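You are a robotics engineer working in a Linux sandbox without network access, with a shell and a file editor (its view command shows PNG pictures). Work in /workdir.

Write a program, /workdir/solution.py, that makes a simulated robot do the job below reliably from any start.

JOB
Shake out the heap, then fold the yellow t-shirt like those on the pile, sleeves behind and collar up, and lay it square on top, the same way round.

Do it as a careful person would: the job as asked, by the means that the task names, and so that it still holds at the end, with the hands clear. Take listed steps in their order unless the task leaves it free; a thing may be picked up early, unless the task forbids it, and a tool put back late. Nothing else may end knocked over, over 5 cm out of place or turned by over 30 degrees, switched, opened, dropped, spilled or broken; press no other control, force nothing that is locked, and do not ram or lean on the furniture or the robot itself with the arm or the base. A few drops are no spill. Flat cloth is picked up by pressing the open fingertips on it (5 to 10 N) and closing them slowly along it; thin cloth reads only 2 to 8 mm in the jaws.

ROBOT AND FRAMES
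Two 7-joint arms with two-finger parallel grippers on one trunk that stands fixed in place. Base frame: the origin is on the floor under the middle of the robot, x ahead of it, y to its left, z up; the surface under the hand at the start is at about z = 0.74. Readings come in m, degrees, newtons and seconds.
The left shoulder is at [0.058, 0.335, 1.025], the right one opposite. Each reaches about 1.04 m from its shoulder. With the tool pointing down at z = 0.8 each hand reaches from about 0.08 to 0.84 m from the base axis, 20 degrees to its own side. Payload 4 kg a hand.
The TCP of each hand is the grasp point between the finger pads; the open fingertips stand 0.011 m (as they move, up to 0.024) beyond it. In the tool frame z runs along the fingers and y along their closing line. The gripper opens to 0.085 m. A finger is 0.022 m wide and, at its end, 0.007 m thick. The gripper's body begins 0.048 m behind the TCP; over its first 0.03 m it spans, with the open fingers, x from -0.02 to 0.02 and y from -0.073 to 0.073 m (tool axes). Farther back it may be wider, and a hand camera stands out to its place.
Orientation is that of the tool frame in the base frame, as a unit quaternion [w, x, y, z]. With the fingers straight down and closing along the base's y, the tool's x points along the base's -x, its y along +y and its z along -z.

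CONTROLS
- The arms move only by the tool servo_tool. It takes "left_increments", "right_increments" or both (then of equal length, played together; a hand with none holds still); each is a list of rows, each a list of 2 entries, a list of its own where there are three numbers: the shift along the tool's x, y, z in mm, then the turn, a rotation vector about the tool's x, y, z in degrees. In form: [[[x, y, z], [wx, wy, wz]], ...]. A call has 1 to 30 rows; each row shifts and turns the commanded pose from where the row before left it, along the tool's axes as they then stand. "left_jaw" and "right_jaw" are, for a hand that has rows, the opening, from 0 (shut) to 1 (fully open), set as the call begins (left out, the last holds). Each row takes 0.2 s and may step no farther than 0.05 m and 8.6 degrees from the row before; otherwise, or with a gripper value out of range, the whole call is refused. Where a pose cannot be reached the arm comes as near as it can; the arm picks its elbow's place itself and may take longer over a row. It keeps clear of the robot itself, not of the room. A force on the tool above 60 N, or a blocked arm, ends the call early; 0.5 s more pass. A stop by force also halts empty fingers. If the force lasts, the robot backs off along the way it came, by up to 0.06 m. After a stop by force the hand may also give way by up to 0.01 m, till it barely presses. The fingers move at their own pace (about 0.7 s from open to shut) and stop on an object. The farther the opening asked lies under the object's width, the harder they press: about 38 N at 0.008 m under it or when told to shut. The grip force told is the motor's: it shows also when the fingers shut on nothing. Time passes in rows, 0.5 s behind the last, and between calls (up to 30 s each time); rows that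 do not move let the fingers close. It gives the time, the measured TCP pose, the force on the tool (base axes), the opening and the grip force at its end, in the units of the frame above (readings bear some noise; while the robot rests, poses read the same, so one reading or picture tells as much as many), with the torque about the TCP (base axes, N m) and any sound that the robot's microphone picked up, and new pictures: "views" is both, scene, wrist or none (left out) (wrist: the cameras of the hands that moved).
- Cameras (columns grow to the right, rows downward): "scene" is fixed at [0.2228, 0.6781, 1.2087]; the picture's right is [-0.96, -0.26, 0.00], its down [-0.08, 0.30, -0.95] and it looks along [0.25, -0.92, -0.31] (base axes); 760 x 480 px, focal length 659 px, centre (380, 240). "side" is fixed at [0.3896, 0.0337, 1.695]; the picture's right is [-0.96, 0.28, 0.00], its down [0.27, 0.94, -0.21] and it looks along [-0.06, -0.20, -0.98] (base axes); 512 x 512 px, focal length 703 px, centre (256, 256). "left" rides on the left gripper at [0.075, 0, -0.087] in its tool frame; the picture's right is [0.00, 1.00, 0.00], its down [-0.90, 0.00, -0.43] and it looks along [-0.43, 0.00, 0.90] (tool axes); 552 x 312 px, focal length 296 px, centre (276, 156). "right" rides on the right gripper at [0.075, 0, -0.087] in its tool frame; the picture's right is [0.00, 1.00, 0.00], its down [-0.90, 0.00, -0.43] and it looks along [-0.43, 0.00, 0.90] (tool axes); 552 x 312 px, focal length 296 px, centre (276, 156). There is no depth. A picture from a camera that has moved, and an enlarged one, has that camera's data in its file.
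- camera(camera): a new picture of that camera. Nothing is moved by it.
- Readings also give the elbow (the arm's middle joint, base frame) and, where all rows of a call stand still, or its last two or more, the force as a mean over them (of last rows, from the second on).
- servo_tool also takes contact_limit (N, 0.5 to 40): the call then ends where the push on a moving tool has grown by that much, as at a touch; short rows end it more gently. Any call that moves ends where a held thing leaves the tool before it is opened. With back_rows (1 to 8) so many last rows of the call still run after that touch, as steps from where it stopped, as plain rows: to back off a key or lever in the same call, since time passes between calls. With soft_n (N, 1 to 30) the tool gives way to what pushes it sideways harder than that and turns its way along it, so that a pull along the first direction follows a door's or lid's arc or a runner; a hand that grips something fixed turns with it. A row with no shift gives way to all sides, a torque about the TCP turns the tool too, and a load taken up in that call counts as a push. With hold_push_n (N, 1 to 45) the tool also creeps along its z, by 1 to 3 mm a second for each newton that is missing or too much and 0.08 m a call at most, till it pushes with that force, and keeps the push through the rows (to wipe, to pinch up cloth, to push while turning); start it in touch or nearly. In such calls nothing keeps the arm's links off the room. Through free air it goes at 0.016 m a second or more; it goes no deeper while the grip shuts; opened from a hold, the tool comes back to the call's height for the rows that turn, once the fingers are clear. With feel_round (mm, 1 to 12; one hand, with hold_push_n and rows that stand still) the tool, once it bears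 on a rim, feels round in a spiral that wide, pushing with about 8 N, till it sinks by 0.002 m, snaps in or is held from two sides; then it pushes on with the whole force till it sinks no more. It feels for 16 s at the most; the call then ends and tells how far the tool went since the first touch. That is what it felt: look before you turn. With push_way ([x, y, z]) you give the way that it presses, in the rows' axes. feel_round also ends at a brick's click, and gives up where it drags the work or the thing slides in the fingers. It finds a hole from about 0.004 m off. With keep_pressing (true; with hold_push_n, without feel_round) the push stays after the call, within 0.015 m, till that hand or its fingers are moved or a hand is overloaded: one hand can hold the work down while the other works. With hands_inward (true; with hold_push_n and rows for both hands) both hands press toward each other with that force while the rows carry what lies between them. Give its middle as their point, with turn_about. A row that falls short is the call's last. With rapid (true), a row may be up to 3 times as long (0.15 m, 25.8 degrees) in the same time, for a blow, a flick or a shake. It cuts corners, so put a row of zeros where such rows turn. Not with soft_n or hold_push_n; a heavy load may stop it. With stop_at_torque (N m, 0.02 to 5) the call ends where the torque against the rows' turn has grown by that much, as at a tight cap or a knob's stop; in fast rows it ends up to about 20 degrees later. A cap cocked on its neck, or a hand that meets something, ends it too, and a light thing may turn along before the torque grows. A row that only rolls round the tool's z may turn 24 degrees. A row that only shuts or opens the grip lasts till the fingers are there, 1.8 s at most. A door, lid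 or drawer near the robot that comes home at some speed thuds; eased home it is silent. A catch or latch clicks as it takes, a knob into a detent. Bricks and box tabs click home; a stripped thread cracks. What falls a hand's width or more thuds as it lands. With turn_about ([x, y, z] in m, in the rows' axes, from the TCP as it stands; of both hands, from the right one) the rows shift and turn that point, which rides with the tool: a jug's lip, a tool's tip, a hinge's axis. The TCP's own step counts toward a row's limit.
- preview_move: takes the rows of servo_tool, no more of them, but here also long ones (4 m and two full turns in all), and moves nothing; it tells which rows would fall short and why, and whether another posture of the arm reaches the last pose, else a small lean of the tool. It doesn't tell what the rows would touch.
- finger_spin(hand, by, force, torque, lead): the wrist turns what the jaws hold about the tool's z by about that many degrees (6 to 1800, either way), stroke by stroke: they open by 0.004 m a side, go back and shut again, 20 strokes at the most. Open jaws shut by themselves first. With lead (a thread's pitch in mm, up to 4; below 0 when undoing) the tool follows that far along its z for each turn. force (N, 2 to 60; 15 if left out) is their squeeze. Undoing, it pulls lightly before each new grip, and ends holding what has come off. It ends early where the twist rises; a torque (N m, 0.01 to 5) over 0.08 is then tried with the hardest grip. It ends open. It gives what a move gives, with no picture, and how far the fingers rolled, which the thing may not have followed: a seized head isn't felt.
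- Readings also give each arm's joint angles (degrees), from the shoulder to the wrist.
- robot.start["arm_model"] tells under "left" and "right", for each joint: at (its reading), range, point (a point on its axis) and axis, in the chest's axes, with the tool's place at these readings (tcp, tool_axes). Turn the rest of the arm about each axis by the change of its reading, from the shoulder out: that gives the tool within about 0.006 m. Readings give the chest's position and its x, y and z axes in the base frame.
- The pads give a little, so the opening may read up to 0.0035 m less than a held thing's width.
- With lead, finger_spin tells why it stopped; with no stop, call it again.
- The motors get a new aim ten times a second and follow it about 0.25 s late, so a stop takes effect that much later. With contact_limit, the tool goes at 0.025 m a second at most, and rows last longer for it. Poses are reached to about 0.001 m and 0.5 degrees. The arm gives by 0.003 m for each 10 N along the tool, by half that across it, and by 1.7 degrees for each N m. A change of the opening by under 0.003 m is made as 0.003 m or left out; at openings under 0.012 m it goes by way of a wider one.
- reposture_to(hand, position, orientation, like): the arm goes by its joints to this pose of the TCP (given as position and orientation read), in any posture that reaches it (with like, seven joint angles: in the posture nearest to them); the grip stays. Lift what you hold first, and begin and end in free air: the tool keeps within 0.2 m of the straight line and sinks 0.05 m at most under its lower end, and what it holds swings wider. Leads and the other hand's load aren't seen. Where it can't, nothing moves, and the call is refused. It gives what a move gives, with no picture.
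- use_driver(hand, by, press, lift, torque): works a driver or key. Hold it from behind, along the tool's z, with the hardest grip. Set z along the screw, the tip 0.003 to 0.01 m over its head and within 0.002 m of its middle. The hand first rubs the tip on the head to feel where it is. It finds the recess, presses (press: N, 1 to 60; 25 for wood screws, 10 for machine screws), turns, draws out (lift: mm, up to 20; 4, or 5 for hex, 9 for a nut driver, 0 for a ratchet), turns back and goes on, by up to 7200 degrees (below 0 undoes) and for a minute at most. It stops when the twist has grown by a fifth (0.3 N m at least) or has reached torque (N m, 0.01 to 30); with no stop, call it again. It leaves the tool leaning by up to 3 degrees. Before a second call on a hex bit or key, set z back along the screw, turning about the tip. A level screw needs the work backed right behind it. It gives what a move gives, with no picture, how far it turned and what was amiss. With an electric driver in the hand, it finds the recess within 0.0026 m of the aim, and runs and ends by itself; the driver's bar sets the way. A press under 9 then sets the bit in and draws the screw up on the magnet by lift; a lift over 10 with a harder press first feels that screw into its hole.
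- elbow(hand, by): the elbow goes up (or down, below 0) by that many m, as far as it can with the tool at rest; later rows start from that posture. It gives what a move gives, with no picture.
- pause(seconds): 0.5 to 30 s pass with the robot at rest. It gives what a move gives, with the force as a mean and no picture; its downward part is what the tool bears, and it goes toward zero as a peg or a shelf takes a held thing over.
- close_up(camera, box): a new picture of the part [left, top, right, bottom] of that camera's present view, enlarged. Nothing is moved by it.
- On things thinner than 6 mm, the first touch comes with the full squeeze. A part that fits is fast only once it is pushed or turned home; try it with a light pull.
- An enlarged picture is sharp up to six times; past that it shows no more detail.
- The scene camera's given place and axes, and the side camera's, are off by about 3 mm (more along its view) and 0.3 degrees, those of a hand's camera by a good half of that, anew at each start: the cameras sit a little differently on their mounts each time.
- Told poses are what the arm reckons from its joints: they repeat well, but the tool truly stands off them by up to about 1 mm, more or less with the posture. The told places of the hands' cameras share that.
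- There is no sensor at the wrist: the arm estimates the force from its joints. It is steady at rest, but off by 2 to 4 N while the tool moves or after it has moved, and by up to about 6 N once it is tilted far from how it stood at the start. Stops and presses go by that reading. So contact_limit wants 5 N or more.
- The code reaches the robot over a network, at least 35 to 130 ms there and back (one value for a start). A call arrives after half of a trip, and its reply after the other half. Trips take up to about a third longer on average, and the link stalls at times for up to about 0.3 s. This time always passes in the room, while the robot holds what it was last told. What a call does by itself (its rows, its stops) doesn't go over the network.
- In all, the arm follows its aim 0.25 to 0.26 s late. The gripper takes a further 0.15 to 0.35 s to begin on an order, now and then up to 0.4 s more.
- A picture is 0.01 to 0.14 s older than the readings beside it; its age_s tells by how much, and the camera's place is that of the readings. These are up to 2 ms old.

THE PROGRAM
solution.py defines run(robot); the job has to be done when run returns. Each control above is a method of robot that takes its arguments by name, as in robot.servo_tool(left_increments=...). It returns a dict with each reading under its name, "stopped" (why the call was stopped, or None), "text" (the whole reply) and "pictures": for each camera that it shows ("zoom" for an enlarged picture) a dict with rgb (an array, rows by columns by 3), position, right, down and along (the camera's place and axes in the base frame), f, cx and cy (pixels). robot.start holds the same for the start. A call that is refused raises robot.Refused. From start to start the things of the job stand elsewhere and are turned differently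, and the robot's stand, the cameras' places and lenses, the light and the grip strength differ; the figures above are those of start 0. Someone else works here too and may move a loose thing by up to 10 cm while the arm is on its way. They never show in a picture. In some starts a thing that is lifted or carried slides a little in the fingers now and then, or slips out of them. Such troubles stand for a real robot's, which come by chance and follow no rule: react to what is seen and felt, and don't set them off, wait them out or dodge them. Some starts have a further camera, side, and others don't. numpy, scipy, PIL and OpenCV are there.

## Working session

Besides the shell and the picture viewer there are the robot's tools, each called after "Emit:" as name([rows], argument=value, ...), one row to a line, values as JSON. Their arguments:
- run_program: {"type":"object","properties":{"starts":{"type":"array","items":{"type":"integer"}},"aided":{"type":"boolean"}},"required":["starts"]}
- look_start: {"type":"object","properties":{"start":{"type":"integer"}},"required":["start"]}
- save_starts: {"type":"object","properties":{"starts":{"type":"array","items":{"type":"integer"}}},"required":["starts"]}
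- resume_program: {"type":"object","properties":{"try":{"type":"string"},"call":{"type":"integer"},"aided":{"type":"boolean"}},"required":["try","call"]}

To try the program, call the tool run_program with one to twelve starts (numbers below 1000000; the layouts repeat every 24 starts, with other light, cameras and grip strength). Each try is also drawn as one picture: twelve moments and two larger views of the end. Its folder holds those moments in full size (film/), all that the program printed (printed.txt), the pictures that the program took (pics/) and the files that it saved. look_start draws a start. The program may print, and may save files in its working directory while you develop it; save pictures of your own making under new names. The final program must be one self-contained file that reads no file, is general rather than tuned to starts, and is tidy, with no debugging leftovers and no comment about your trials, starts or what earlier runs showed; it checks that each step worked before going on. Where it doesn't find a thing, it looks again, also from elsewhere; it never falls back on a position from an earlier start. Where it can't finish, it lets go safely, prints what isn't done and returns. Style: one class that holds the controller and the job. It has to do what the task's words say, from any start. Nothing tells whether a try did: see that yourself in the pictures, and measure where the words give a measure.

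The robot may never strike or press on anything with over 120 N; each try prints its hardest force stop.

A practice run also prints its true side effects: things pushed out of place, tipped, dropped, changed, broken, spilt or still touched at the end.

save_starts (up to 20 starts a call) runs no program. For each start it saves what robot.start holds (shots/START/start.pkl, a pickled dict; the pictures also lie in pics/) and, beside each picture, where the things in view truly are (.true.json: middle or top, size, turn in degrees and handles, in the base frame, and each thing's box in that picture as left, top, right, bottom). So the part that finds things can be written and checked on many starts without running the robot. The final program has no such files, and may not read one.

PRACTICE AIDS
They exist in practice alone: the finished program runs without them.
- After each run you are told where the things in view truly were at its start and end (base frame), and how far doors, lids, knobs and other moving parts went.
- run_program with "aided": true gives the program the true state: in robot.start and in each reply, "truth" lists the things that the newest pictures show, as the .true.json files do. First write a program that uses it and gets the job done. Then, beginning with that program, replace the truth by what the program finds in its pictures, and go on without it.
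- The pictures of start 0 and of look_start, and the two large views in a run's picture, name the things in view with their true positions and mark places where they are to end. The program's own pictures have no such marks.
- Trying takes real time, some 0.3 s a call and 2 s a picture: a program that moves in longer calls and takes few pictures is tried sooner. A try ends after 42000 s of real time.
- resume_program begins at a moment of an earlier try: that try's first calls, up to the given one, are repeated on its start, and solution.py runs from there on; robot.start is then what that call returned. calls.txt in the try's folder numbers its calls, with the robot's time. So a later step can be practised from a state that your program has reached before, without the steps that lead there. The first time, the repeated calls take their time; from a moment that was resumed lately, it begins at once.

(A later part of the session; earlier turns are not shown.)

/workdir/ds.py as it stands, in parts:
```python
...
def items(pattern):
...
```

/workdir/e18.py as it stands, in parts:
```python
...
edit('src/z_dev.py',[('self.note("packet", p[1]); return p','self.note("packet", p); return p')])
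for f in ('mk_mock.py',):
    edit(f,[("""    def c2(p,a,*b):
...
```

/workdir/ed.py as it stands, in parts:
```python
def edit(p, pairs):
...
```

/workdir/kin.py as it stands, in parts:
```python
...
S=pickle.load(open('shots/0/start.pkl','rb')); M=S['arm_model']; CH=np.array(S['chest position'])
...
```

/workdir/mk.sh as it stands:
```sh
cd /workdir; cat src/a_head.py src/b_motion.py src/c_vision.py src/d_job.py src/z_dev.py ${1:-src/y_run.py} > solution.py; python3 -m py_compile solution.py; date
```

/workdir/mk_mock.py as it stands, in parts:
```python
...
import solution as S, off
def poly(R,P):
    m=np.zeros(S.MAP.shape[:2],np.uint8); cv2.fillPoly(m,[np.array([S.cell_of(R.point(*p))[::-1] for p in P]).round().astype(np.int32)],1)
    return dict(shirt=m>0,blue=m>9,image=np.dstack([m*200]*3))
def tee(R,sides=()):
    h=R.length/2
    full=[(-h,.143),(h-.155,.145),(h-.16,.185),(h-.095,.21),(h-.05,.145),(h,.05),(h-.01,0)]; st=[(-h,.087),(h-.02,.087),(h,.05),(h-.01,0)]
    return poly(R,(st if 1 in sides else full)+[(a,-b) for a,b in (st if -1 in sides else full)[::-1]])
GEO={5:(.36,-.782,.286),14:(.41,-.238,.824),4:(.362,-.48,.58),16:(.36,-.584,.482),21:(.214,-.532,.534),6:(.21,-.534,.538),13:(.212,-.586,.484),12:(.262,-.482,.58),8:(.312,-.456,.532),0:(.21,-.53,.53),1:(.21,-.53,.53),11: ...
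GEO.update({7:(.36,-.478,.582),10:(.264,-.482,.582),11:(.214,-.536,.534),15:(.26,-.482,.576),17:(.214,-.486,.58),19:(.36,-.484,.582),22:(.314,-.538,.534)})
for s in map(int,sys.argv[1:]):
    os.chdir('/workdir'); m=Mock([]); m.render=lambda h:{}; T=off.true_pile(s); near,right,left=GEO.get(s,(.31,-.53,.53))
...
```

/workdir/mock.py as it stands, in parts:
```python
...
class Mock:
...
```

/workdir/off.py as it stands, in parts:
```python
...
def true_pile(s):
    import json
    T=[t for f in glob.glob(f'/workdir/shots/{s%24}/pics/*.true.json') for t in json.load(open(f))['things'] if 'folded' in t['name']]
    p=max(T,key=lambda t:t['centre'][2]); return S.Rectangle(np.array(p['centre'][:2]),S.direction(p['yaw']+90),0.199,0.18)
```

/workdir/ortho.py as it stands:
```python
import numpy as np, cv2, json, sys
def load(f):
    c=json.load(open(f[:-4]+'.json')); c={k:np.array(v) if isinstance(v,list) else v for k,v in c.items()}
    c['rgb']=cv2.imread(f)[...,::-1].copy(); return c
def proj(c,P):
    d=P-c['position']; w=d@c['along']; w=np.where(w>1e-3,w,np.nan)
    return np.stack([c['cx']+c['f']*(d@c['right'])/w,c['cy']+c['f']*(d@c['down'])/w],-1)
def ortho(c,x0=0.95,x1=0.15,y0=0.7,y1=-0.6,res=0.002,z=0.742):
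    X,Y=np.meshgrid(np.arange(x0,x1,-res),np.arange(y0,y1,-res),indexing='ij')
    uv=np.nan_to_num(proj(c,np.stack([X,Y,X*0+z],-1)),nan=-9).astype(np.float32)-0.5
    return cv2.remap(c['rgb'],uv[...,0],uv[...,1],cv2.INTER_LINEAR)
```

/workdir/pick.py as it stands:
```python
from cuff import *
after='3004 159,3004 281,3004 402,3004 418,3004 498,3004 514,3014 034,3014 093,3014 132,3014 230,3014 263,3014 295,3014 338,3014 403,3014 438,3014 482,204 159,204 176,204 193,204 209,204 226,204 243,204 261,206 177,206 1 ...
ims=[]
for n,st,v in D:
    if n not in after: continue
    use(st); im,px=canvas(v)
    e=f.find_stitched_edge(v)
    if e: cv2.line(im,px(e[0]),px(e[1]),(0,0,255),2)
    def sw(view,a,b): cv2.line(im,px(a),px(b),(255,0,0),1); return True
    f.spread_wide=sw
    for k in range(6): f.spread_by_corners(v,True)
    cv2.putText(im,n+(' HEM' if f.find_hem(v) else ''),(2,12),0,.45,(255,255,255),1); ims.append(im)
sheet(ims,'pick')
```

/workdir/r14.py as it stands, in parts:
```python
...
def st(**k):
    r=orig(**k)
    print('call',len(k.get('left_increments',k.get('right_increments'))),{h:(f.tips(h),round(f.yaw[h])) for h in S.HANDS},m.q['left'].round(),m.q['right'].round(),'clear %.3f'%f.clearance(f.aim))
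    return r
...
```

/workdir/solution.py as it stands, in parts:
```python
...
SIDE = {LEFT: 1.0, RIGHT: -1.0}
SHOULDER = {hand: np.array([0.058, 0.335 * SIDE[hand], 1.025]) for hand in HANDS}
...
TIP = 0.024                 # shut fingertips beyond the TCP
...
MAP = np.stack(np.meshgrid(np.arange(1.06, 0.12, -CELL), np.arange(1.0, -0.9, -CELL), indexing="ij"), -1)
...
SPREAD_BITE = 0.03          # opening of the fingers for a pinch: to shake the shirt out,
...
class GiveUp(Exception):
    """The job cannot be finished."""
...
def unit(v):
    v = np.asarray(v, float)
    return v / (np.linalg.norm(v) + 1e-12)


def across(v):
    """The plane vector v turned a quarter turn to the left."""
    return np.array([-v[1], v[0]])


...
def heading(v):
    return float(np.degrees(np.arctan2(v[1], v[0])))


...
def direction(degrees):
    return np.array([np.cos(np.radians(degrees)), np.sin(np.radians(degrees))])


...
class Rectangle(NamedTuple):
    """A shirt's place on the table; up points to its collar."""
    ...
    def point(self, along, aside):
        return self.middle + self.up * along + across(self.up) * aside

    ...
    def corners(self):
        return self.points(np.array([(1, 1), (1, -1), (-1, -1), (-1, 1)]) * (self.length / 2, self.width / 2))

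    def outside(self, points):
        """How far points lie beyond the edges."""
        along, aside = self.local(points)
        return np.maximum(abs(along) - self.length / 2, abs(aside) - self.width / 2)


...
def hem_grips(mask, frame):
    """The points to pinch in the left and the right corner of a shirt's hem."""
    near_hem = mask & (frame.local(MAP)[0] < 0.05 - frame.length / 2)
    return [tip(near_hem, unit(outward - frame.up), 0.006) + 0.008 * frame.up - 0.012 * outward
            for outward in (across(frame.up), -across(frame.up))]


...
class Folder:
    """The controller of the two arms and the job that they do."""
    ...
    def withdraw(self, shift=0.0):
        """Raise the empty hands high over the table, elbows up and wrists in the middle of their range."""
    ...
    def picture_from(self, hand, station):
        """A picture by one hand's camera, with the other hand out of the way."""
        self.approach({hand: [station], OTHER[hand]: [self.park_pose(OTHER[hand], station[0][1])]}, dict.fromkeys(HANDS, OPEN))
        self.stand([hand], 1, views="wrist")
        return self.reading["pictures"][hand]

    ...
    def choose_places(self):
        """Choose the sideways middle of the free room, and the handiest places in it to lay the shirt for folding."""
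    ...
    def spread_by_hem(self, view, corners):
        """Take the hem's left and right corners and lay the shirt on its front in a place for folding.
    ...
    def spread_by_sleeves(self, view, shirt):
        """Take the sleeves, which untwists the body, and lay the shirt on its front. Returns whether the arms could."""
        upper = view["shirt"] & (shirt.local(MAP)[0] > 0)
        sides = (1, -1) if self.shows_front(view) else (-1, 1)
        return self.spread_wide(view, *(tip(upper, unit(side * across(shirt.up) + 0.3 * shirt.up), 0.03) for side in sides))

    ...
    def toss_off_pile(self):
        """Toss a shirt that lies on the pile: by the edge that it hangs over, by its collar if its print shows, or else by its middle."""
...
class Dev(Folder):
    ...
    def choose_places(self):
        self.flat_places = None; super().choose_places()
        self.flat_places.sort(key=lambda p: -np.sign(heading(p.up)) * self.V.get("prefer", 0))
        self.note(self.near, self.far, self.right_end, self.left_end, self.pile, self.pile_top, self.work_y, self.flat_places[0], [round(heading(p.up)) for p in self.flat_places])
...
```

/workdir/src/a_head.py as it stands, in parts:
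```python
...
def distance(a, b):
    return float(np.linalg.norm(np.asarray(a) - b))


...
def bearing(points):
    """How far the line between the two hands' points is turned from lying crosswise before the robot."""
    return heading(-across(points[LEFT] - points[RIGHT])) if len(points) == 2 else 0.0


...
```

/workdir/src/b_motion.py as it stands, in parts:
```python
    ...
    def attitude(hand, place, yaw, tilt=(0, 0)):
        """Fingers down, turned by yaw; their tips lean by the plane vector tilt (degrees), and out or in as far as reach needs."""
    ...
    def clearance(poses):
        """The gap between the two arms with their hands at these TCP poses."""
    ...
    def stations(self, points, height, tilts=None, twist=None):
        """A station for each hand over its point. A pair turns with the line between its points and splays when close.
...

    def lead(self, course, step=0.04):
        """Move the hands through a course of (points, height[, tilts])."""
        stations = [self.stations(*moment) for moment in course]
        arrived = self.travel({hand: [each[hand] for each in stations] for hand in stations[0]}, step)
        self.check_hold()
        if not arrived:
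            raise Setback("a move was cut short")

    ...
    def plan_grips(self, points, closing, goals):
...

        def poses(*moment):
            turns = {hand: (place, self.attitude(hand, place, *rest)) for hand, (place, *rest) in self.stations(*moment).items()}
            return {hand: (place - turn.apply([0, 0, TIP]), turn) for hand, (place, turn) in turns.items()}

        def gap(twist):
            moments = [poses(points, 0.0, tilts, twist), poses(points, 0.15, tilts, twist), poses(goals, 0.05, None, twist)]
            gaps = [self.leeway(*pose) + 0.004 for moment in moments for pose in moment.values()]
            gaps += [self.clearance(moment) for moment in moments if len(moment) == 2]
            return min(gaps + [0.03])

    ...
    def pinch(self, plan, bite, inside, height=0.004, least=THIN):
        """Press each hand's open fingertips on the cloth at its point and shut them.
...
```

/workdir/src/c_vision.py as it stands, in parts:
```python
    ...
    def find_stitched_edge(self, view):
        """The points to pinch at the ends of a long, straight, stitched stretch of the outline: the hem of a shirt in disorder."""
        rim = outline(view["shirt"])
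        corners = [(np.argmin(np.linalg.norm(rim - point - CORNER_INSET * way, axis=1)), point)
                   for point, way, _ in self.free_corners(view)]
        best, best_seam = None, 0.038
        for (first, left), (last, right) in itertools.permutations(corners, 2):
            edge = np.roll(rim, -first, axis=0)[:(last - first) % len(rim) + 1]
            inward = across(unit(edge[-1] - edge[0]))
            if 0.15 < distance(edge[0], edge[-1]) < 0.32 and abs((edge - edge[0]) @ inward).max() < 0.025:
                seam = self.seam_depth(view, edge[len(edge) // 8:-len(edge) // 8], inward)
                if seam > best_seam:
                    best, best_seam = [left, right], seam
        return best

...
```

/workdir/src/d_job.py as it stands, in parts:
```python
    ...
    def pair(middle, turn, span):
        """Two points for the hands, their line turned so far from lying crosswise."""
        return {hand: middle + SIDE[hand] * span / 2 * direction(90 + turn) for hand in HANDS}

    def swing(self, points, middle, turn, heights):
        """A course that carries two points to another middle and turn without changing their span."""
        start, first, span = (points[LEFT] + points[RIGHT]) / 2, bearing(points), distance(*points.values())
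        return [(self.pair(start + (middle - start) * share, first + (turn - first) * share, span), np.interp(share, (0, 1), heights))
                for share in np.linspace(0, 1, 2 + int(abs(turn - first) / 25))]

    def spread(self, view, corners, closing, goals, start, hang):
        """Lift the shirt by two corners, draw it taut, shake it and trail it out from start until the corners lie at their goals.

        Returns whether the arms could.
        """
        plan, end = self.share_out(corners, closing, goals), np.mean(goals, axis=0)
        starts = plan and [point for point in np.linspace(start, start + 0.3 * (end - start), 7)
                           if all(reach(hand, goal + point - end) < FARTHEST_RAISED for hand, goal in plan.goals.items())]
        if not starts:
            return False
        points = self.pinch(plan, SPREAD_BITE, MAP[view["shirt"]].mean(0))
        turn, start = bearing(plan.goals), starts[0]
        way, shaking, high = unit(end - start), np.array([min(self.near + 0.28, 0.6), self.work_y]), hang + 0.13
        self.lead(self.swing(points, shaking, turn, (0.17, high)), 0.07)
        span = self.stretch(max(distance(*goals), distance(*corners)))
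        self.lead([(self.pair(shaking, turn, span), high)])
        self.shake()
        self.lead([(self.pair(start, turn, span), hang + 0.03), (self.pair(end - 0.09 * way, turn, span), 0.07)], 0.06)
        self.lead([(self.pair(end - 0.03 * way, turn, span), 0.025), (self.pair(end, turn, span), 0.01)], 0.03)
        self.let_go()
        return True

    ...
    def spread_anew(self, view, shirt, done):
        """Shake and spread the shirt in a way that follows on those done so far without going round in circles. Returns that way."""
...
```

View /workdir/pick0.png

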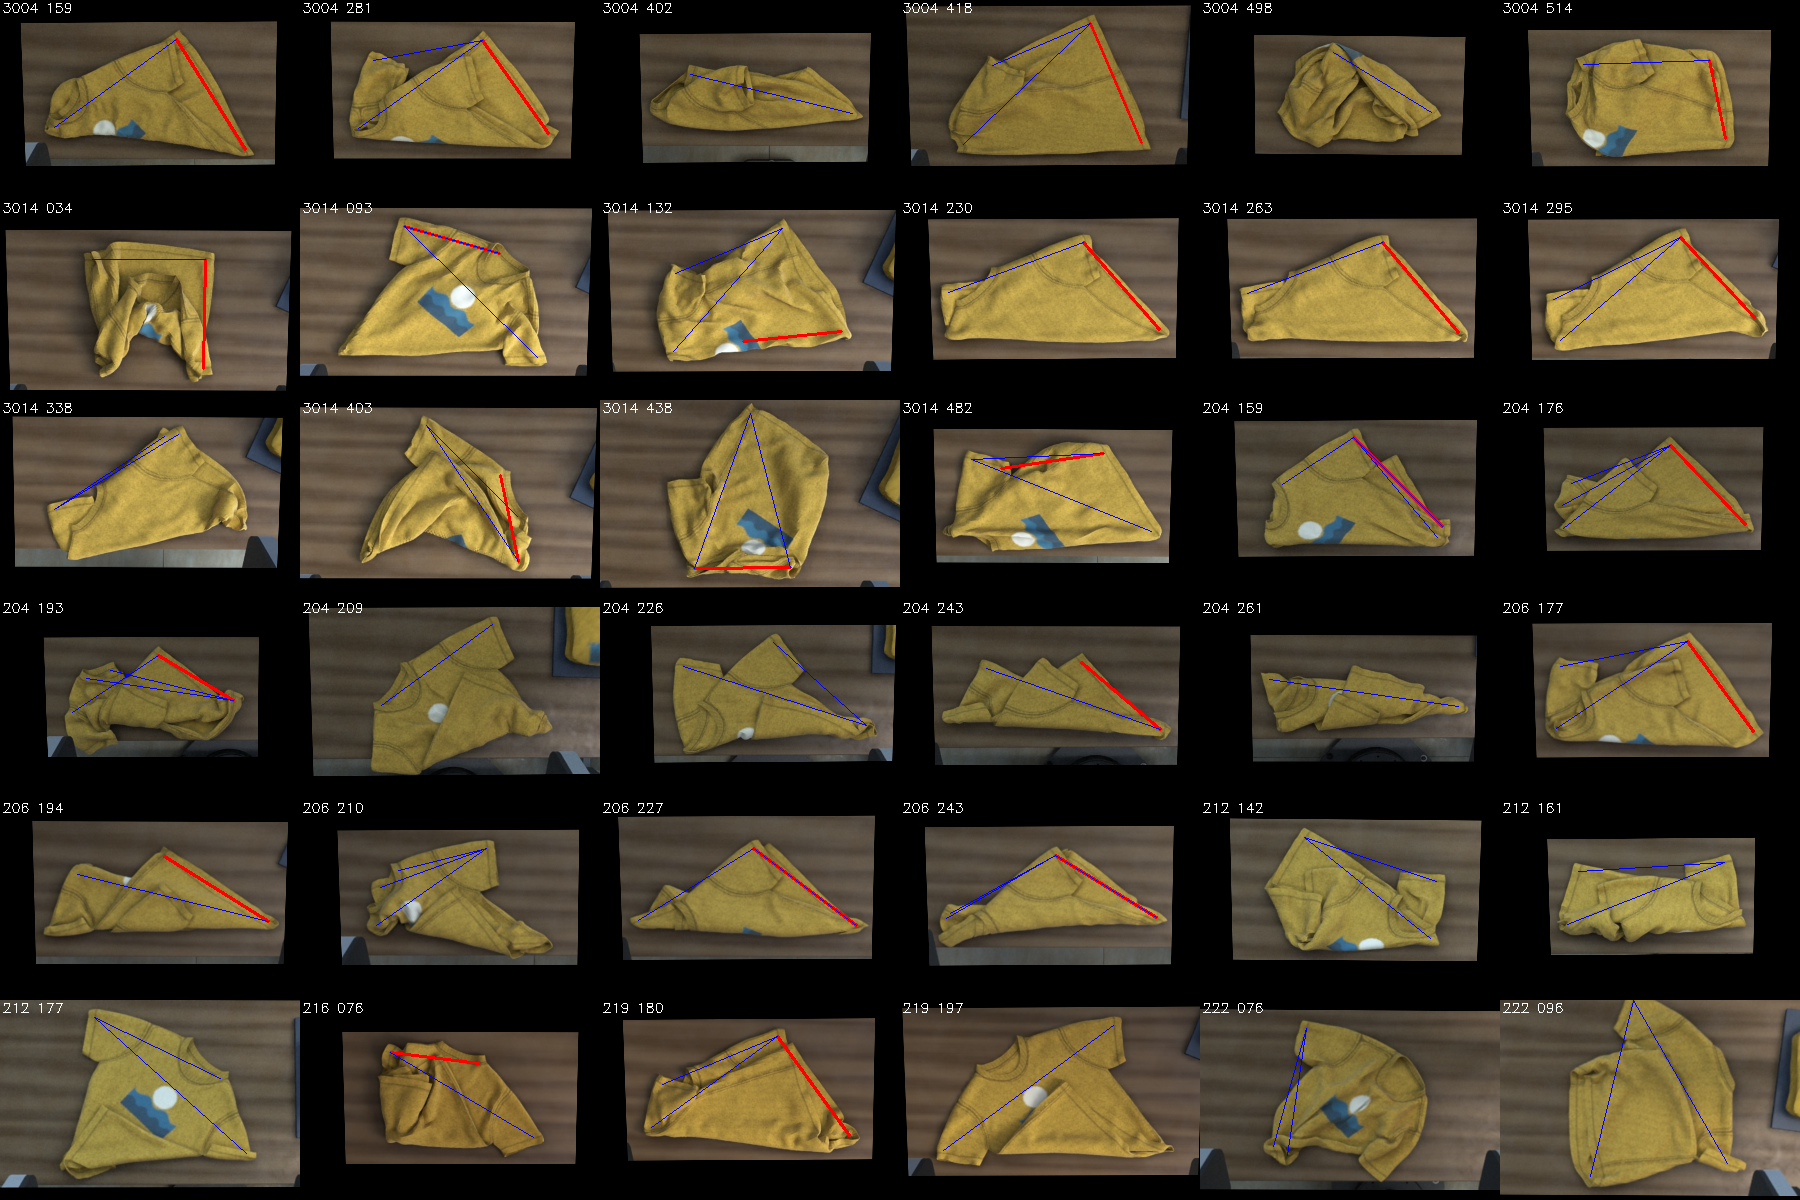

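```bash
cd /workdir; cat > e31.py <<'EOF'
from ed import edit
edit('src/c_vision.py', [
('''        """The points to pinch at the ends of a long, straight, stitched stretch of the outline: the hem of a shirt in disorder."""
''','''        """The points to pinch at the hem of a shirt trailed out askew: a stitched edge from a corner that was held to the lowest one."""
'''),
('''            if 0.15 < distance(edge[0], edge[-1]) < 0.32 and abs((edge - edge[0]) @ inward).max() < 0.025:
''','''            held, lowest = sorted(edge[[0, -1], 0])
            if held > rim[:, 0].min() + 0.07 or lowest < rim[:, 0].max() - 0.04:
                continue
            if 0.17 < distance(edge[0], edge[-1]) < 0.32 and abs((edge - edge[0]) @ inward).max() < 0.025:
''')])
EOF
cat ed.py; python3 e31.py && sh mk.sh && python3 pick.py
```

```text
def edit(p, pairs):
    s=open(p).read()
    for a,b in pairs:
        if isinstance(a,tuple):
            i=s.index(a[0]); j=s.index(a[1],i) if a[1] else len(s); s=s[:i]+b+s[j:]
        else:
            assert s.count(a)==1,(p,a,s.count(a)); s=s.replace(a,b)
    open(p,'w').write(s)
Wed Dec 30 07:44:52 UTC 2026
```

View /workdir/pick0.png

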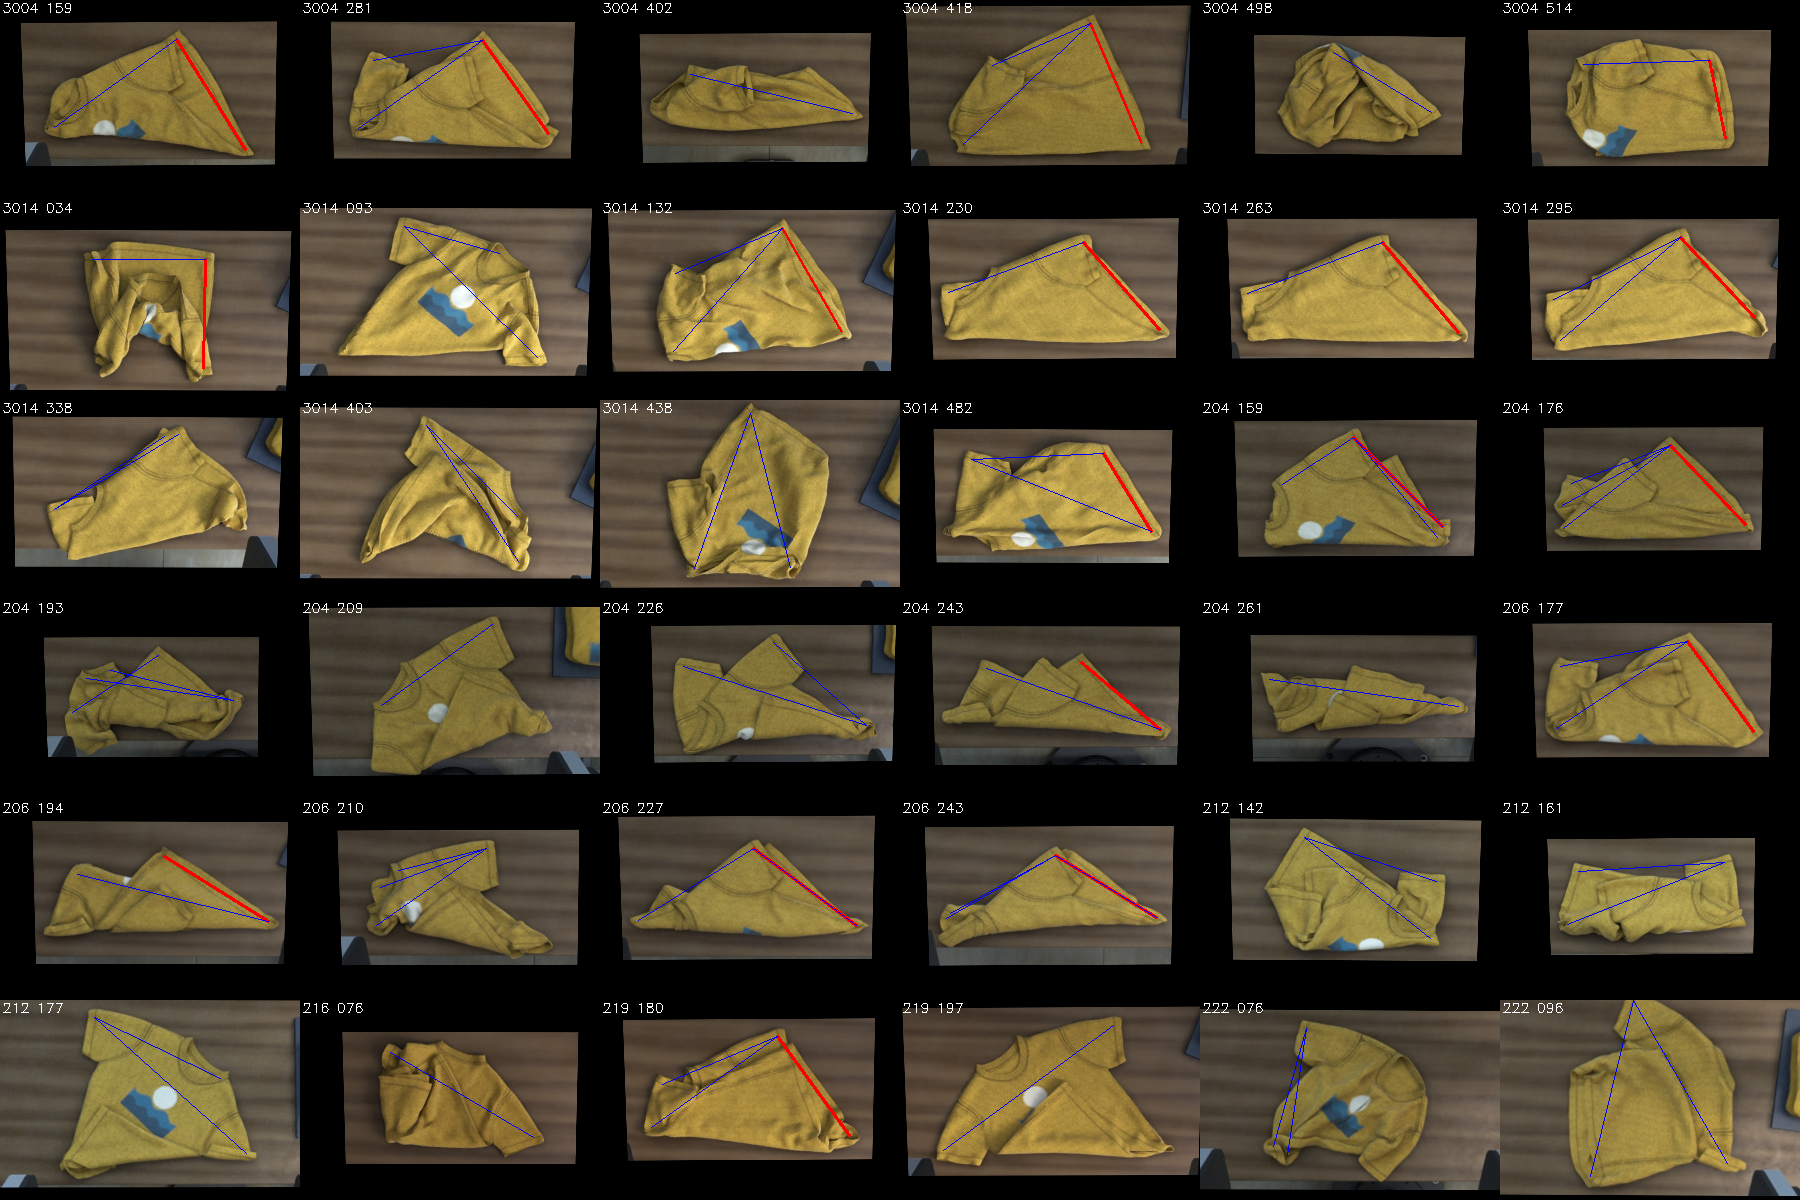

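```bash
cd /workdir; cat > feas.py <<'EOF'
import sys,os,numpy as np,cv2
sys.path.insert(0,'/workdir'); os.chdir('/workdir')
from mock import *
import solution as S, off
src=open('mk_mock.py').read(); exec(src[src.index('def poly'):src.index('for s in map')])
for s in map(int,sys.argv[1:]):
    m=Mock([]); m.render=lambda h:{}; T=off.true_pile(s); near,right,left=GEO.get(s,(.31,-.53,.53))
    d=S.Folder(m); d.near,d.far,d.right_end,d.left_end,d.pile,d.pile_top=near,near+.572,right,left,T._replace(length=.186,width=.174),.789
    d.on_table=np.ones(S.MAP.shape[:2],bool); d.choose_places(); out=[]
    spread=d.spread; last=[None]
    def sp(view,corners,closing,goals,start,hang):
        r=spread(view,corners,closing,goals,start,hang)
        if r: last[0]=round(S.heading(start-np.mean(goals,axis=0)))
        return r
    d.spread=sp
    def t(name,fn):
        d.holding=set(); d.withdraw(); y=d.work_y; hand='left' if y>0 else 'right'
        d.picture_from(hand,(np.array([max(d.near+0.075,0.32),np.clip(y,S.SHOULDER[hand][1]-.22,S.SHOULDER[hand][1]+.22),1.32]),180.0*S.SIDE[hand],(30,0))); last[0]=None
        try: r=fn()
        except Exception as e: r=repr(e)[:60]
        out.append(f'{name}:{r}/{last[0]}')
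    p=d.flat_places[0]; v=tee(p); vf=dict(v,blue=v['shirt'])
    t('slv',lambda:d.spread_by_sleeves(v,p)); t('slvF',lambda:d.spread_by_sleeves(vf,p))
    q=S.Rectangle(np.array([d.near+.17,d.work_y]),S.direction(177),.385,.285); w=tee(q); wf=dict(w,blue=w['shirt'])
    t('hemF',lambda:d.spread_by_hem(wf,S.hem_grips(wf['shirt'],q)))
    d.classify=lambda *a:dict(yellow=T.outside(S.MAP)<0); d.find_print=lambda *a:(T.point(0.01,0),T.up,1)
    t('toss',lambda:d.toss_off_pile())
    print(s,*out,flush=True)
EOF
F='/^IK/{n++; if(n<2)print; next}{print $0, (n?"(IK x" n ")":""); n=0}'
(timeout 560 python3 feas.py 14 0 1 2 3 4 5 6 7 8 9 10 2>&1 | awk "$F" > /tmp/f1.txt &) ; timeout 560 python3 feas.py 11 12 13 15 16 17 18 19 20 21 22 23 2>&1 | awk "$F" > /tmp/f2.txt; sleep 15; cat /tmp/f1.txt /tmp/f2.txt
```

```text
14 slv:True/0 slvF:False/None hemF:False/None toss:None/None 
0 slv:True/0 slvF:False/None hemF:Setback('the arms would meet')/None toss:None/None 
1 slv:True/0 slvF:False/None hemF:Setback('the arms would meet')/None toss:None/None 
2 slv:True/0 slvF:False/None hemF:Setback('the arms would meet')/None toss:None/None 
3 slv:True/0 slvF:False/None hemF:Setback('the arms would meet')/None toss:None/None 
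IK right [ 0.714 -0.04   0.984] 0.004 0.9 [ 26.  68.  79.   2. -78. 107.  62.]
4 slv:True/0 slvF:False/None hemF:True/85 toss:None/None (IK x1)
IK left [0.711 0.024 0.984] 0.005 1.0 [ 27.  68.  81.   2. -80. 107.  60.]
5 slv:True/0 slvF:False/None hemF:True/-85 toss:None/None (IK x1)
6 slv:True/0 slvF:False/None hemF:Setback('the arms would meet')/None toss:None/None 
7 slv:True/0 slvF:False/None hemF:Setback('the arms would meet')/None toss:None/None 
8 slv:True/0 slvF:False/None hemF:Setback('the arms would meet')/None toss:None/None 
9 slv:True/0 slvF:False/None hemF:True/-85 toss:None/None 
10 slv:True/0 slvF:False/None hemF:Setback('the arms would meet')/None toss:None/None 
11 slv:True/0 slvF:False/None hemF:Setback('the arms would meet')/None toss:None/None 
12 slv:True/0 slvF:False/None hemF:Setback('the arms would meet')/None toss:None/None 
13 slv:True/0 slvF:False/None hemF:Setback('the arms would meet')/None toss:None/None 
15 slv:True/0 slvF:False/None hemF:Setback('the arms would meet')/None toss:None/None 
IK right [ 0.712 -0.023  0.984] 0.005 1.0 [ 27.  68.  81.   2. -80. 106.  60.]
16 slv:True/0 slvF:False/None hemF:True/85 toss:None/None (IK x1)
17 slv:True/0 slvF:False/None hemF:Setback('the arms would meet')/None toss:None/None 
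18 slv:True/0 slvF:False/None hemF:Setback('the arms would meet')/None toss:None/None 
19 slv:True/0 slvF:False/None hemF:Setback('the arms would meet')/None toss:None/None 
20 slv:True/0 slvF:False/None hemF:Setback('the arms would meet')/None toss:None/None 
21 slv:True/0 slvF:False/None hemF:Setback('the arms would meet')/None toss:None/None 
22 slv:True/0 slvF:False/None hemF:Setback('the arms would meet')/None toss:None/None 
23 slv:True/0 slvF:False/None hemF:True/-85 toss:None/None 
```

Emit:
save_starts(starts=[4012,4022,4046,4009,4011,4013,4015,4017,4019,4021,4023,4025])

```text
shots/4012: start.pkl, pics/000_scene.true.json, pics/000_right.true.json, pics/000_left.true.json, pics/000_side.true.json
shots/4022: start.pkl, pics/000_scene.true.json, pics/000_right.true.json, pics/000_left.true.json, pics/000_side.true.json
shots/4046: start.pkl, pics/000_scene.true.json, pics/000_right.true.json, pics/000_left.true.json, pics/000_side.true.json
shots/4009: start.pkl, pics/000_scene.true.json, pics/000_right.true.json, pics/000_left.true.json, pics/000_side.true.json
shots/4011: start.pkl, pics/000_scene.true.json, pics/000_right.true.json, pics/000_left.true.json, pics/000_side.true.json
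shots/4013: start.pkl, pics/000_scene.true.json, pics/000_right.true.json, pics/000_left.true.json, pics/000_side.true.json
shots/4015: start.pkl, pics/000_scene.true.json, pics/000_right.true.json, pics/000_left.true.json, pics/000_side.true.json
shots/4017: start.pkl, pics/000_scene.true.json, pics/000_right.true.json, pics/000_left.true.json, pics/000_side.true.json
shots/4019: start.pkl, pics/000_scene.true.json, pics/000_right.true.json, pics/000_left.true.json, pics/000_side.true.json
shots/4021: start.pkl, pics/000_scene.true.json, pics/000_right.true.json, pics/000_left.true.json, pics/000_side.true.json
shots/4023: start.pkl, pics/000_scene.true.json, pics/000_right.true.json, pics/000_left.true.json, pics/000_side.true.json
shots/4025: start.pkl, pics/000_scene.true.json, pics/000_right.true.json, pics/000_left.true.json, pics/000_side.true.json
```

```bash
cd /workdir; cat > feas2.py <<'EOF'
import sys,os,numpy as np,cv2,traceback,importlib
sys.path.insert(0,'/workdir'); os.chdir('/workdir')
from mock import *
import off
S=importlib.import_module(os.environ.get('M','solution'))
np.set_printoptions(precision=3,suppress=True,linewidth=200)
src=open('mk_mock.py').read(); exec(src[src.index('def poly'):src.index('for s in map')])
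for s in map(int,sys.argv[1:]):
    m=Mock([]); m.render=lambda h:{}; T=off.true_pile(s); near,right,left=GEO.get(s,(.31,-.53,.53))
    d=S.Folder(m); d.near,d.far,d.right_end,d.left_end,d.pile,d.pile_top=near,near+.572,right,left,S.Rectangle(*T._replace(length=.186,width=.174)),.789
    d.on_table=np.ones(S.MAP.shape[:2],bool); d.choose_places()
    print(s,'near',near,'work_y',d.work_y,'pile',T.middle)
    lead=d.lead
    def ld(course,*a):
        print('  lead',[({h[0]:p.round(2).tolist() for h,p in c[0].items()},round(S.bearing(c[0])),c[1]) for c in course][-2:],d.twist)
        lead(course,*a); print('   clear %.3f'%d.clearance(d.aim))
    d.lead=ld
    d.withdraw()
    q=S.Rectangle(np.array([d.near+.17,d.work_y]),S.direction(177),.385,.285); w=tee(q); wf=dict(w,blue=w['shirt'])
    try: print(d.spread_by_hem(wf,S.hem_grips(wf['shirt'],q)))
    except Exception: print(traceback.format_exc()[-900:])
EOF
python3 feas2.py 0 7 2>&1 | cut -c1-260; M=final_v1 python3 feas2.py 0 2>&1 | cut -c1-260
```

```text
0 near 0.21 work_y 0.12215227581407356 pile [ 0.44  -0.271]
  lead [({'l': [0.57, 0.24], 'r': [0.55, -0.01]}, -3, 0.014), ({'l': [0.57, 0.24], 'r': [0.55, -0.01]}, -3, 0.004)] {'left': np.float64(180.0), 'right': np.float64(2.220446049250313e-15)}
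   clear 0.123
  lead [({'l': [0.63, 0.15], 'r': [0.38, 0.09]}, -76, np.float64(0.42125)), ({'l': [0.62, 0.1], 'r': [0.36, 0.14]}, -100, np.float64(0.505))] {'left': np.float64(180.0), 'right': np.float64(2.220446049250313e-15)}
^^^^^^^^^
  File "/workdir/solution.py", line 987, in spread_by_hem
    if self.spread(view, pair, pair[0] - pair[1], goals, place.point(place.length / 2 + 0.04, 0), place.length - 0.01):
       ~~~~~~~~~~~^^^^^^^^^^^^^^^^^^^^^^^^^^^^^^^^^^^^^^^^^^^^^^^^^^^^^^^^^^^^^^^^^^^^^^^^^^^^^^^^^^^^^^^^^^^^^^^^^^^^
  File "/workdir/solution.py", line 956, in spread
    self.lead(self.swing(points, shaking, turn, (0.17, high)), 0.07)
    ~~~~~~~~~^^^^^^^^^^^^^^^^^^^^^^^^^^^^^^^^^^^^^^^^^^^^^^^^^^^^^^^
  File "/workdir/feas2.py", line 16, in ld
    lead(course,*a); print('   clear %.3f'%d.clearance(d.aim))
    ~~~~^^^^^^^^^^^
  File "/workdir/solution.py", line 457, in lead
    arrived = self.travel({hand: [each[hand] for each in stations] for hand in stations[0]}, step)
  File "/workdir/solution.py", line 375, in travel
    raise Setback("the arms would meet")
solution.Setback: the arms would meet

7 near 0.36 work_y 0.18210571808168335 pile [ 0.592 -0.201]
  lead [({'l': [0.72, 0.3], 'r': [0.7, 0.05]}, -3, 0.014), ({'l': [0.72, 0.3], 'r': [0.7, 0.05]}, -3, 0.004)] {'left': np.float64(180.0), 'right': np.float64(1.2434497875801753e-14)}
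   clear 0.124
  lead [({'l': [0.74, 0.23], 'r': [0.51, 0.12]}, -65, np.float64(0.42125)), ({'l': [0.73, 0.19], 'r': [0.47, 0.17]}, -85, np.float64(0.505))] {'left': np.float64(180.0), 'right': np.float64(1.2434497875801753e-14)}
   clear 0.006
  lead [({'l': [0.73, 0.19], 'r': [0.47, 0.17]}, -85, 0.505)] {'left': np.float64(180.0), 'right': np.float64(1.2434497875801753e-14)}
   clear 0.006
  lead [({'l': [0.75, -0.04], 'r': [0.49, -0.06]}, -85, 0.405), ({'l': [0.72, 0.3], 'r': [0.46, 0.27]}, -85, 0.07)] {'left': np.float64(180.0), 'right': np.float64(1.2434497875801753e-14)}
air, pair[0] - pair[1], goals, place.point(place.length / 2 + 0.04, 0), place.length - 0.01):
       ~~~~~~~~~~~^^^^^^^^^^^^^^^^^^^^^^^^^^^^^^^^^^^^^^^^^^^^^^^^^^^^^^^^^^^^^^^^^^^^^^^^^^^^^^^^^^^^^^^^^^^^^^^^^^^^
  File "/workdir/solution.py", line 960, in spread
    self.lead([(self.pair(start, turn, span), hang + 0.03), (self.pair(end - 0.09 * way, turn, span), 0.07)], 0.06)
    ~~~~~~~~~^^^^^^^^^^^^^^^^^^^^^^^^^^^^^^^^^^^^^^^^^^^^^^^^^^^^^^^^^^^^^^^^^^^^^^^^^^^^^^^^^^^^^^^^^^^^^^^^^^^^^^
  File "/workdir/feas2.py", line 16, in ld
    lead(course,*a); print('   clear %.3f'%d.clearance(d.aim))
    ~~~~^^^^^^^^^^^
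  File "/workdir/solution.py", line 457, in lead
    arrived = self.travel({hand: [each[hand] for each in stations] for hand in stations[0]}, step)
  File "/workdir/solution.py", line 375, in travel
    raise Setback("the arms would meet")
solution.Setback: the arms would meet

0 near 0.21 work_y 0.12215227581407356 pile [ 0.44  -0.271]
  lead [({'l': [0.57, 0.24], 'r': [0.55, -0.01]}, -3, 0.014), ({'l': [0.57, 0.24], 'r': [0.55, -0.01]}, -3, 0.004)] {'left': np.float64(180.0), 'right': np.float64(2.220446049250313e-15)}
   clear 0.123
  lead [({'l': [0.63, 0.15], 'r': [0.38, 0.09]}, -76, np.float64(0.42125)), ({'l': [0.62, 0.1], 'r': [0.36, 0.14]}, -100, np.float64(0.505))] {'left': np.float64(180.0), 'right': np.float64(2.220446049250313e-15)}
/workdir/final_v1.py", line 967, in spread_by_hem
    if self.spread(view, corners, corners[0] - corners[1], goals, place.point(place.length / 2 + 0.04, 0), place.length - 0.01):
       ~~~~~~~~~~~^^^^^^^^^^^^^^^^^^^^^^^^^^^^^^^^^^^^^^^^^^^^^^^^^^^^^^^^^^^^^^^^^^^^^^^^^^^^^^^^^^^^^^^^^^^^^^^^^^^^^^^^^^^^^
  File "/workdir/final_v1.py", line 938, in spread
    self.lead(self.swing(points, shaking, turn, (0.17, high)), 0.07)
    ~~~~~~~~~^^^^^^^^^^^^^^^^^^^^^^^^^^^^^^^^^^^^^^^^^^^^^^^^^^^^^^^
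  File "/workdir/feas2.py", line 16, in ld
    lead(course,*a); print('   clear %.3f'%d.clearance(d.aim))
    ~~~~^^^^^^^^^^^
  File "/workdir/final_v1.py", line 456, in lead
    arrived = self.travel({hand: [each[hand] for each in stations] for hand in stations[0]}, step)
  File "/workdir/final_v1.py", line 374, in travel
    raise Setback("the arms would meet")
final_v1.Setback: the arms would meet
```

```bash
cd /workdir; cat > e32.py <<'EOF'
from ed import edit
edit('src/b_motion.py', [
('''        def poses(*moment):
            turns = {hand: (place, self.attitude(hand, place, *rest)) for hand, (place, *rest) in self.stations(*moment).items()}
            return {hand: (place - turn.apply([0, 0, TIP]), turn) for hand, (place, turn) in turns.items()}

        def gap(twist):
            moments = [poses(points, 0.0, tilts, twist), poses(points, 0.15, tilts, twist), poses(goals, 0.05, None, twist)]
''','''        def gap(twist):
            moments = [self.poses_at(*moment, twist) for moment in ((points, 0.0, tilts), (points, 0.15, tilts), (goals, 0.05, None))]
'''),
('''    def lead(self, course, step=0.04):
''','''    def poses_at(self, *moment):
        """The TCP poses of the hands at their stations."""
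        turns = {hand: (place, self.attitude(hand, place, *rest)) for hand, (place, *rest) in self.stations(*moment).items()}
        return {hand: (place - turn.apply([0, 0, TIP]), turn) for hand, (place, turn) in turns.items()}

    def lead(self, course, step=0.04):
''')])
edit('src/d_job.py', [
('''        points = self.pinch(plan, SPREAD_BITE, MAP[view["shirt"]].mean(0))
        turn, start = bearing(plan.goals), starts[0]
        way, shaking, high = unit(end - start), np.array([min(self.near + 0.28, 0.6), self.work_y]), hang + 0.13
''','''        turn, start = bearing(plan.goals), starts[0]
        way, shaking, high = unit(end - start), np.array([min(self.near + 0.28, 0.6), self.work_y]), hang + 0.13
        trail = [(self.pair(start + (end - start) * share, turn, distance(*goals)), hang * (1 - share)) for share in (0, 0.4, 0.8)]
        course = self.swing(plan.points, shaking, turn, (0.17, high)) + trail
        if any(self.clearance(self.poses_at(*moment, None, plan.twist)) < 0 for moment in course):
            return False
        points = self.pinch(plan, SPREAD_BITE, MAP[view["shirt"]].mean(0))
''')])
EOF
python3 e32.py; sh mk.sh
cat > conv.py <<'EOF'
import sys,os,numpy as np,cv2,traceback
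sys.path.insert(0,'/workdir'); os.chdir('/workdir')
from mock import *
import solution as S, off
src=open('mk_mock.py').read(); exec(src[src.index('def poly'):src.index('for s in map')])
UPS=eval(os.environ.get('UPS','[(177,1),(0,0),(0,1),(90,0),(90,1),(-90,0),(-90,1),(45,0),(-45,0),(135,1),(-135,1)]'))
for s in map(int,sys.argv[1:]):
    m=Mock([]); m.render=lambda h:{}; m.check=bool(os.environ.get('IK')); T=off.true_pile(s); near,right,left=GEO.get(s,(.31,-.53,.53))
    d=S.Folder(m); d.near,d.far,d.right_end,d.left_end,d.pile,d.pile_top=near,near+.572,right,left,T._replace(length=.186,width=.174),.789
    d.on_table=np.ones(S.MAP.shape[:2],bool); d.choose_places(); out=[]
    spread=d.spread; st={}
    def sp(view,corners,closing,goals,start,hang):
        r=spread(view,corners,closing,goals,start,hang)
        if r:
            R=st['R']; e=np.mean(goals,axis=0); u=S.unit(start-e)
            up=u if hang>.31 else -u
            same=np.sign((corners[0]-corners[1])@S.across(R.up))==np.sign((goals[0]-goals[1])@S.across(up))
            st.update(R=S.Rectangle(e+u*(.1925 if hang>.31 else .11),up,.385,.285),F=st['F'] if same else 1-st['F'])
        return r
    d.spread=sp
    def toss(v): raise S.GiveUp('toss')
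    d.toss_off_table=toss
    for up,F in UPS:
        st.update(R=S.Rectangle(np.array([d.near+(.17 if abs(up)>170 else .24),d.work_y]),S.direction(up),.385,.285),F=F); done=['corners']; tr=f"{up}{'BF'[F]}"
        d.holding=set(); d.withdraw()
        for k in range(5):
            y=d.work_y; hand='left' if y>0 else 'right'
            d.picture_from(hand,(np.array([max(d.near+0.075,0.32),np.clip(y,S.SHOULDER[hand][1]-.22,S.SHOULDER[hand][1]+.22),1.32]),180.0*S.SIDE[hand],(30,0)))
            R=st['R']; v=tee(R)
            if st['F']: v['blue']=v['shirt']
            elif any(R.up@p.up>.95 and S.distance(R.middle,p.middle)<.06 for p in d.flat_places): tr+=' OK'; break
            try: done.append(d.spread_anew(v,R,done)); tr+=f">{done[-1][0]}{round(S.heading(st['R'].up))}{'BF'[st['F']]}"
            except Exception as e: tr+=' !'+str(e)[:14]; break
        out.append(tr)
    print(s,f'near {near} wy {d.work_y:.2f} |',' | '.join(out),flush=True)
EOF
(timeout 560 python3 conv.py 14 0 4 5 7 9 > /tmp/f1.txt 2>&1 &) ; timeout 560 python3 conv.py 12 13 16 19 22 23 > /tmp/f2.txt 2>&1; sleep 10; cat /tmp/f1.txt /tmp/f2.txt
```

```text
14 near 0.41 wy 0.42 | 177F !toss | 0B !toss | 0F>h160B OK | 90B !toss | 90F>h160B OK | -90B !toss | -90F !toss | 45B !toss | -45B !toss | 135F !toss | -135F !toss
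0 near 0.21 wy 0.12 | 177F>h100B>s-180B>h-135B OK | 0B>h100B>s-180B>h-135B OK | 0F>h-135B OK | 90B>h-135B OK | 90F>h-135B OK | -90B>h-135B OK | -90F>h100B>s-180B>h-135B OK | 45B>h100B>s-180B>h-135B OK | -45B>h100B>s-180B>h-135B OK | 135F>h100B>s-180B>h-135B OK | -135F>h100B>s-180B>h-135B OK
4 near 0.362 wy 0.10 | 177F>h85B>h85B>h85B>h85B !toss | 0B>h85B>h85B>h85B>h85B !toss | 0F>h-145B OK | 90B>h-145B OK | 90F>h85B>h85B>h85B>h85B !toss | -90B>h-145B OK | -90F>h85B>h85B>h85B>h85B !toss | 45B>h85B>h85B>h85B>h85B !toss | -45B>h85B>h85B>h85B>h85B !toss | 135F>h85B>h85B>h85B>h85B !toss | -135F>h85B>h85B>h85B>h85B !toss
5 near 0.36 wy 0.00 | 177F>h-85B>h-85B>h-85B>h-85B !toss | 0B>h-85B>h-85B>h-85B>h-85B !toss | 0F>h145B OK | 90B>h145B OK | 90F>h-85B>h-85B>h-85B>h-85B !toss | -90B>h145B OK | -90F>h-85B>h-85B>h-85B>h-85B !toss | 45B>h-85B>h-85B>h-85B>h-85B !toss | -45B>h-85B>h-85B>h-85B>h-85B !toss | 135F>h-85B>h-85B>h-85B>h-85B !toss | -135F>h-85B>h-85B>h-85B>h-85B !toss
7 near 0.36 wy 0.18 | 177F>h85B>h85B>h85B>h85B !toss | 0B>h85B>h85B>h85B>h85B !toss | 0F>h-145B OK | 90B !toss | 90F>s-180B>h-145B OK | -90B>h-145B OK | -90F>h85B>h85B>h85B>h85B !toss | 45B>h85B>h85B>h85B>h85B !toss | -45B>h85B>h85B>h85B>h85B !toss | 135F>h85B>h85B>h85B>h85B !toss | -135F>h85B>h85B>h85B>h85B !toss
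9 near 0.31 wy 0.05 | 177F>h-85B>h-135B OK | 0B>h-85B>h-135B OK | 0F>h-135B OK | 90B>h-135B OK | 90F>h-85B>h-135B OK | -90B>h-135B OK | -90F>h85B>h-135B OK | 45B>h-85B>h-135B OK | -45B>h-85B>h-135B OK | 135F>h-85B>h-135B OK | -135F>h-85B>h-135B OK
12 near 0.262 wy 0.11 | 177F>h100B>h100B>h100B>h100B !toss | 0B>h100B>h100B>h100B>h100B !toss | 0F>h-135B OK | 90B>h-135B OK | 90F>h100B>h100B>h100B>h100B !toss | -90B>h-135B OK | -90F>h100B>h100B>h100B>h100B !toss | 45B>h100B>h100B>h100B>h100B !toss | -45B>h100B>h100B>h100B>h100B !toss | 135F>h100B>h100B>h100B>h100B !toss | -135F>h100B>h100B>h100B>h100B !toss
13 near 0.212 wy 0.10 | 177F>h100B>s-180B>h-135B OK | 0B>h100B>s-180B>h-135B OK | 0F>h-135B OK | 90B>h-135B OK | 90F>h-135B OK | -90B>h-135B OK | -90F>h100B>s-180B>h-135B OK | 45B>h100B>s-180B>h-135B OK | -45B>h100B>s-180B>h-135B OK | 135F>h100B>s-180B>h-135B OK | -135F>h100B>s-180B>h-135B OK
16 near 0.36 wy 0.06 | 177F>h85B>h85B>h85B>h85B !toss | 0B>h85B>h85B>h85B>h85B !toss | 0F>h-145B OK | 90B>h-145B OK | 90F>h85B>h85B>h85B>h85B !toss | -90B>h-145B OK | -90F>h85B>h85B>h85B>h85B !toss | 45B>h85B>h85B>h85B>h85B !toss | -45B>h85B>h85B>h85B>h85B !toss | 135F>h85B>h85B>h85B>h85B !toss | -135F>h85B>h85B>h85B>h85B !toss
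19 near 0.36 wy 0.16 | 177F>h85B>h85B>h85B>h85B !toss | 0B>h85B>h85B>h85B>h85B !toss | 0F>h-145B OK | 90B>h-145B OK | 90F>h85B>h85B>h85B>h85B !toss | -90B>h-145B OK | -90F>h85B>h85B>h85B>h85B !toss | 45B>h85B>h85B>h85B>h85B !toss | -45B>h85B>h85B>h85B>h85B !toss | 135F>h85B>h85B>h85B>h85B !toss | -135F>h85B>h85B>h85B>h85B !toss
22 near 0.314 wy 0.07 | 177F !the arms would | 0B !the arms would | 0F>h-135B OK | 90B>h-135B OK | 90F !the arms would | -90B>h-135B OK | -90F>h85B>h-135B OK | 45B !the arms would | -45B !the arms would | 135F !the arms would | -135F !the arms would
23 near 0.262 wy 0.05 | 177F>h-85B>s-180B>h-135B OK | 0B>h-85B>s-180B>h-135B OK | 0F>h-135B OK | 90B>h-135B OK | 90F>h-85B>s-180B>h-135B OK | -90B>h-135B OK | -90F>h-85B>s-180B>h-135B OK | 45B>h-85B>s-180B>h-135B OK | -45B>h-85B>s-180B>h-135B OK | 135F>h-85B>s-180B>h-135B OK | -135F>h-85B>s-180B>h-135B OK
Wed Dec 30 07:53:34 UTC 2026
```

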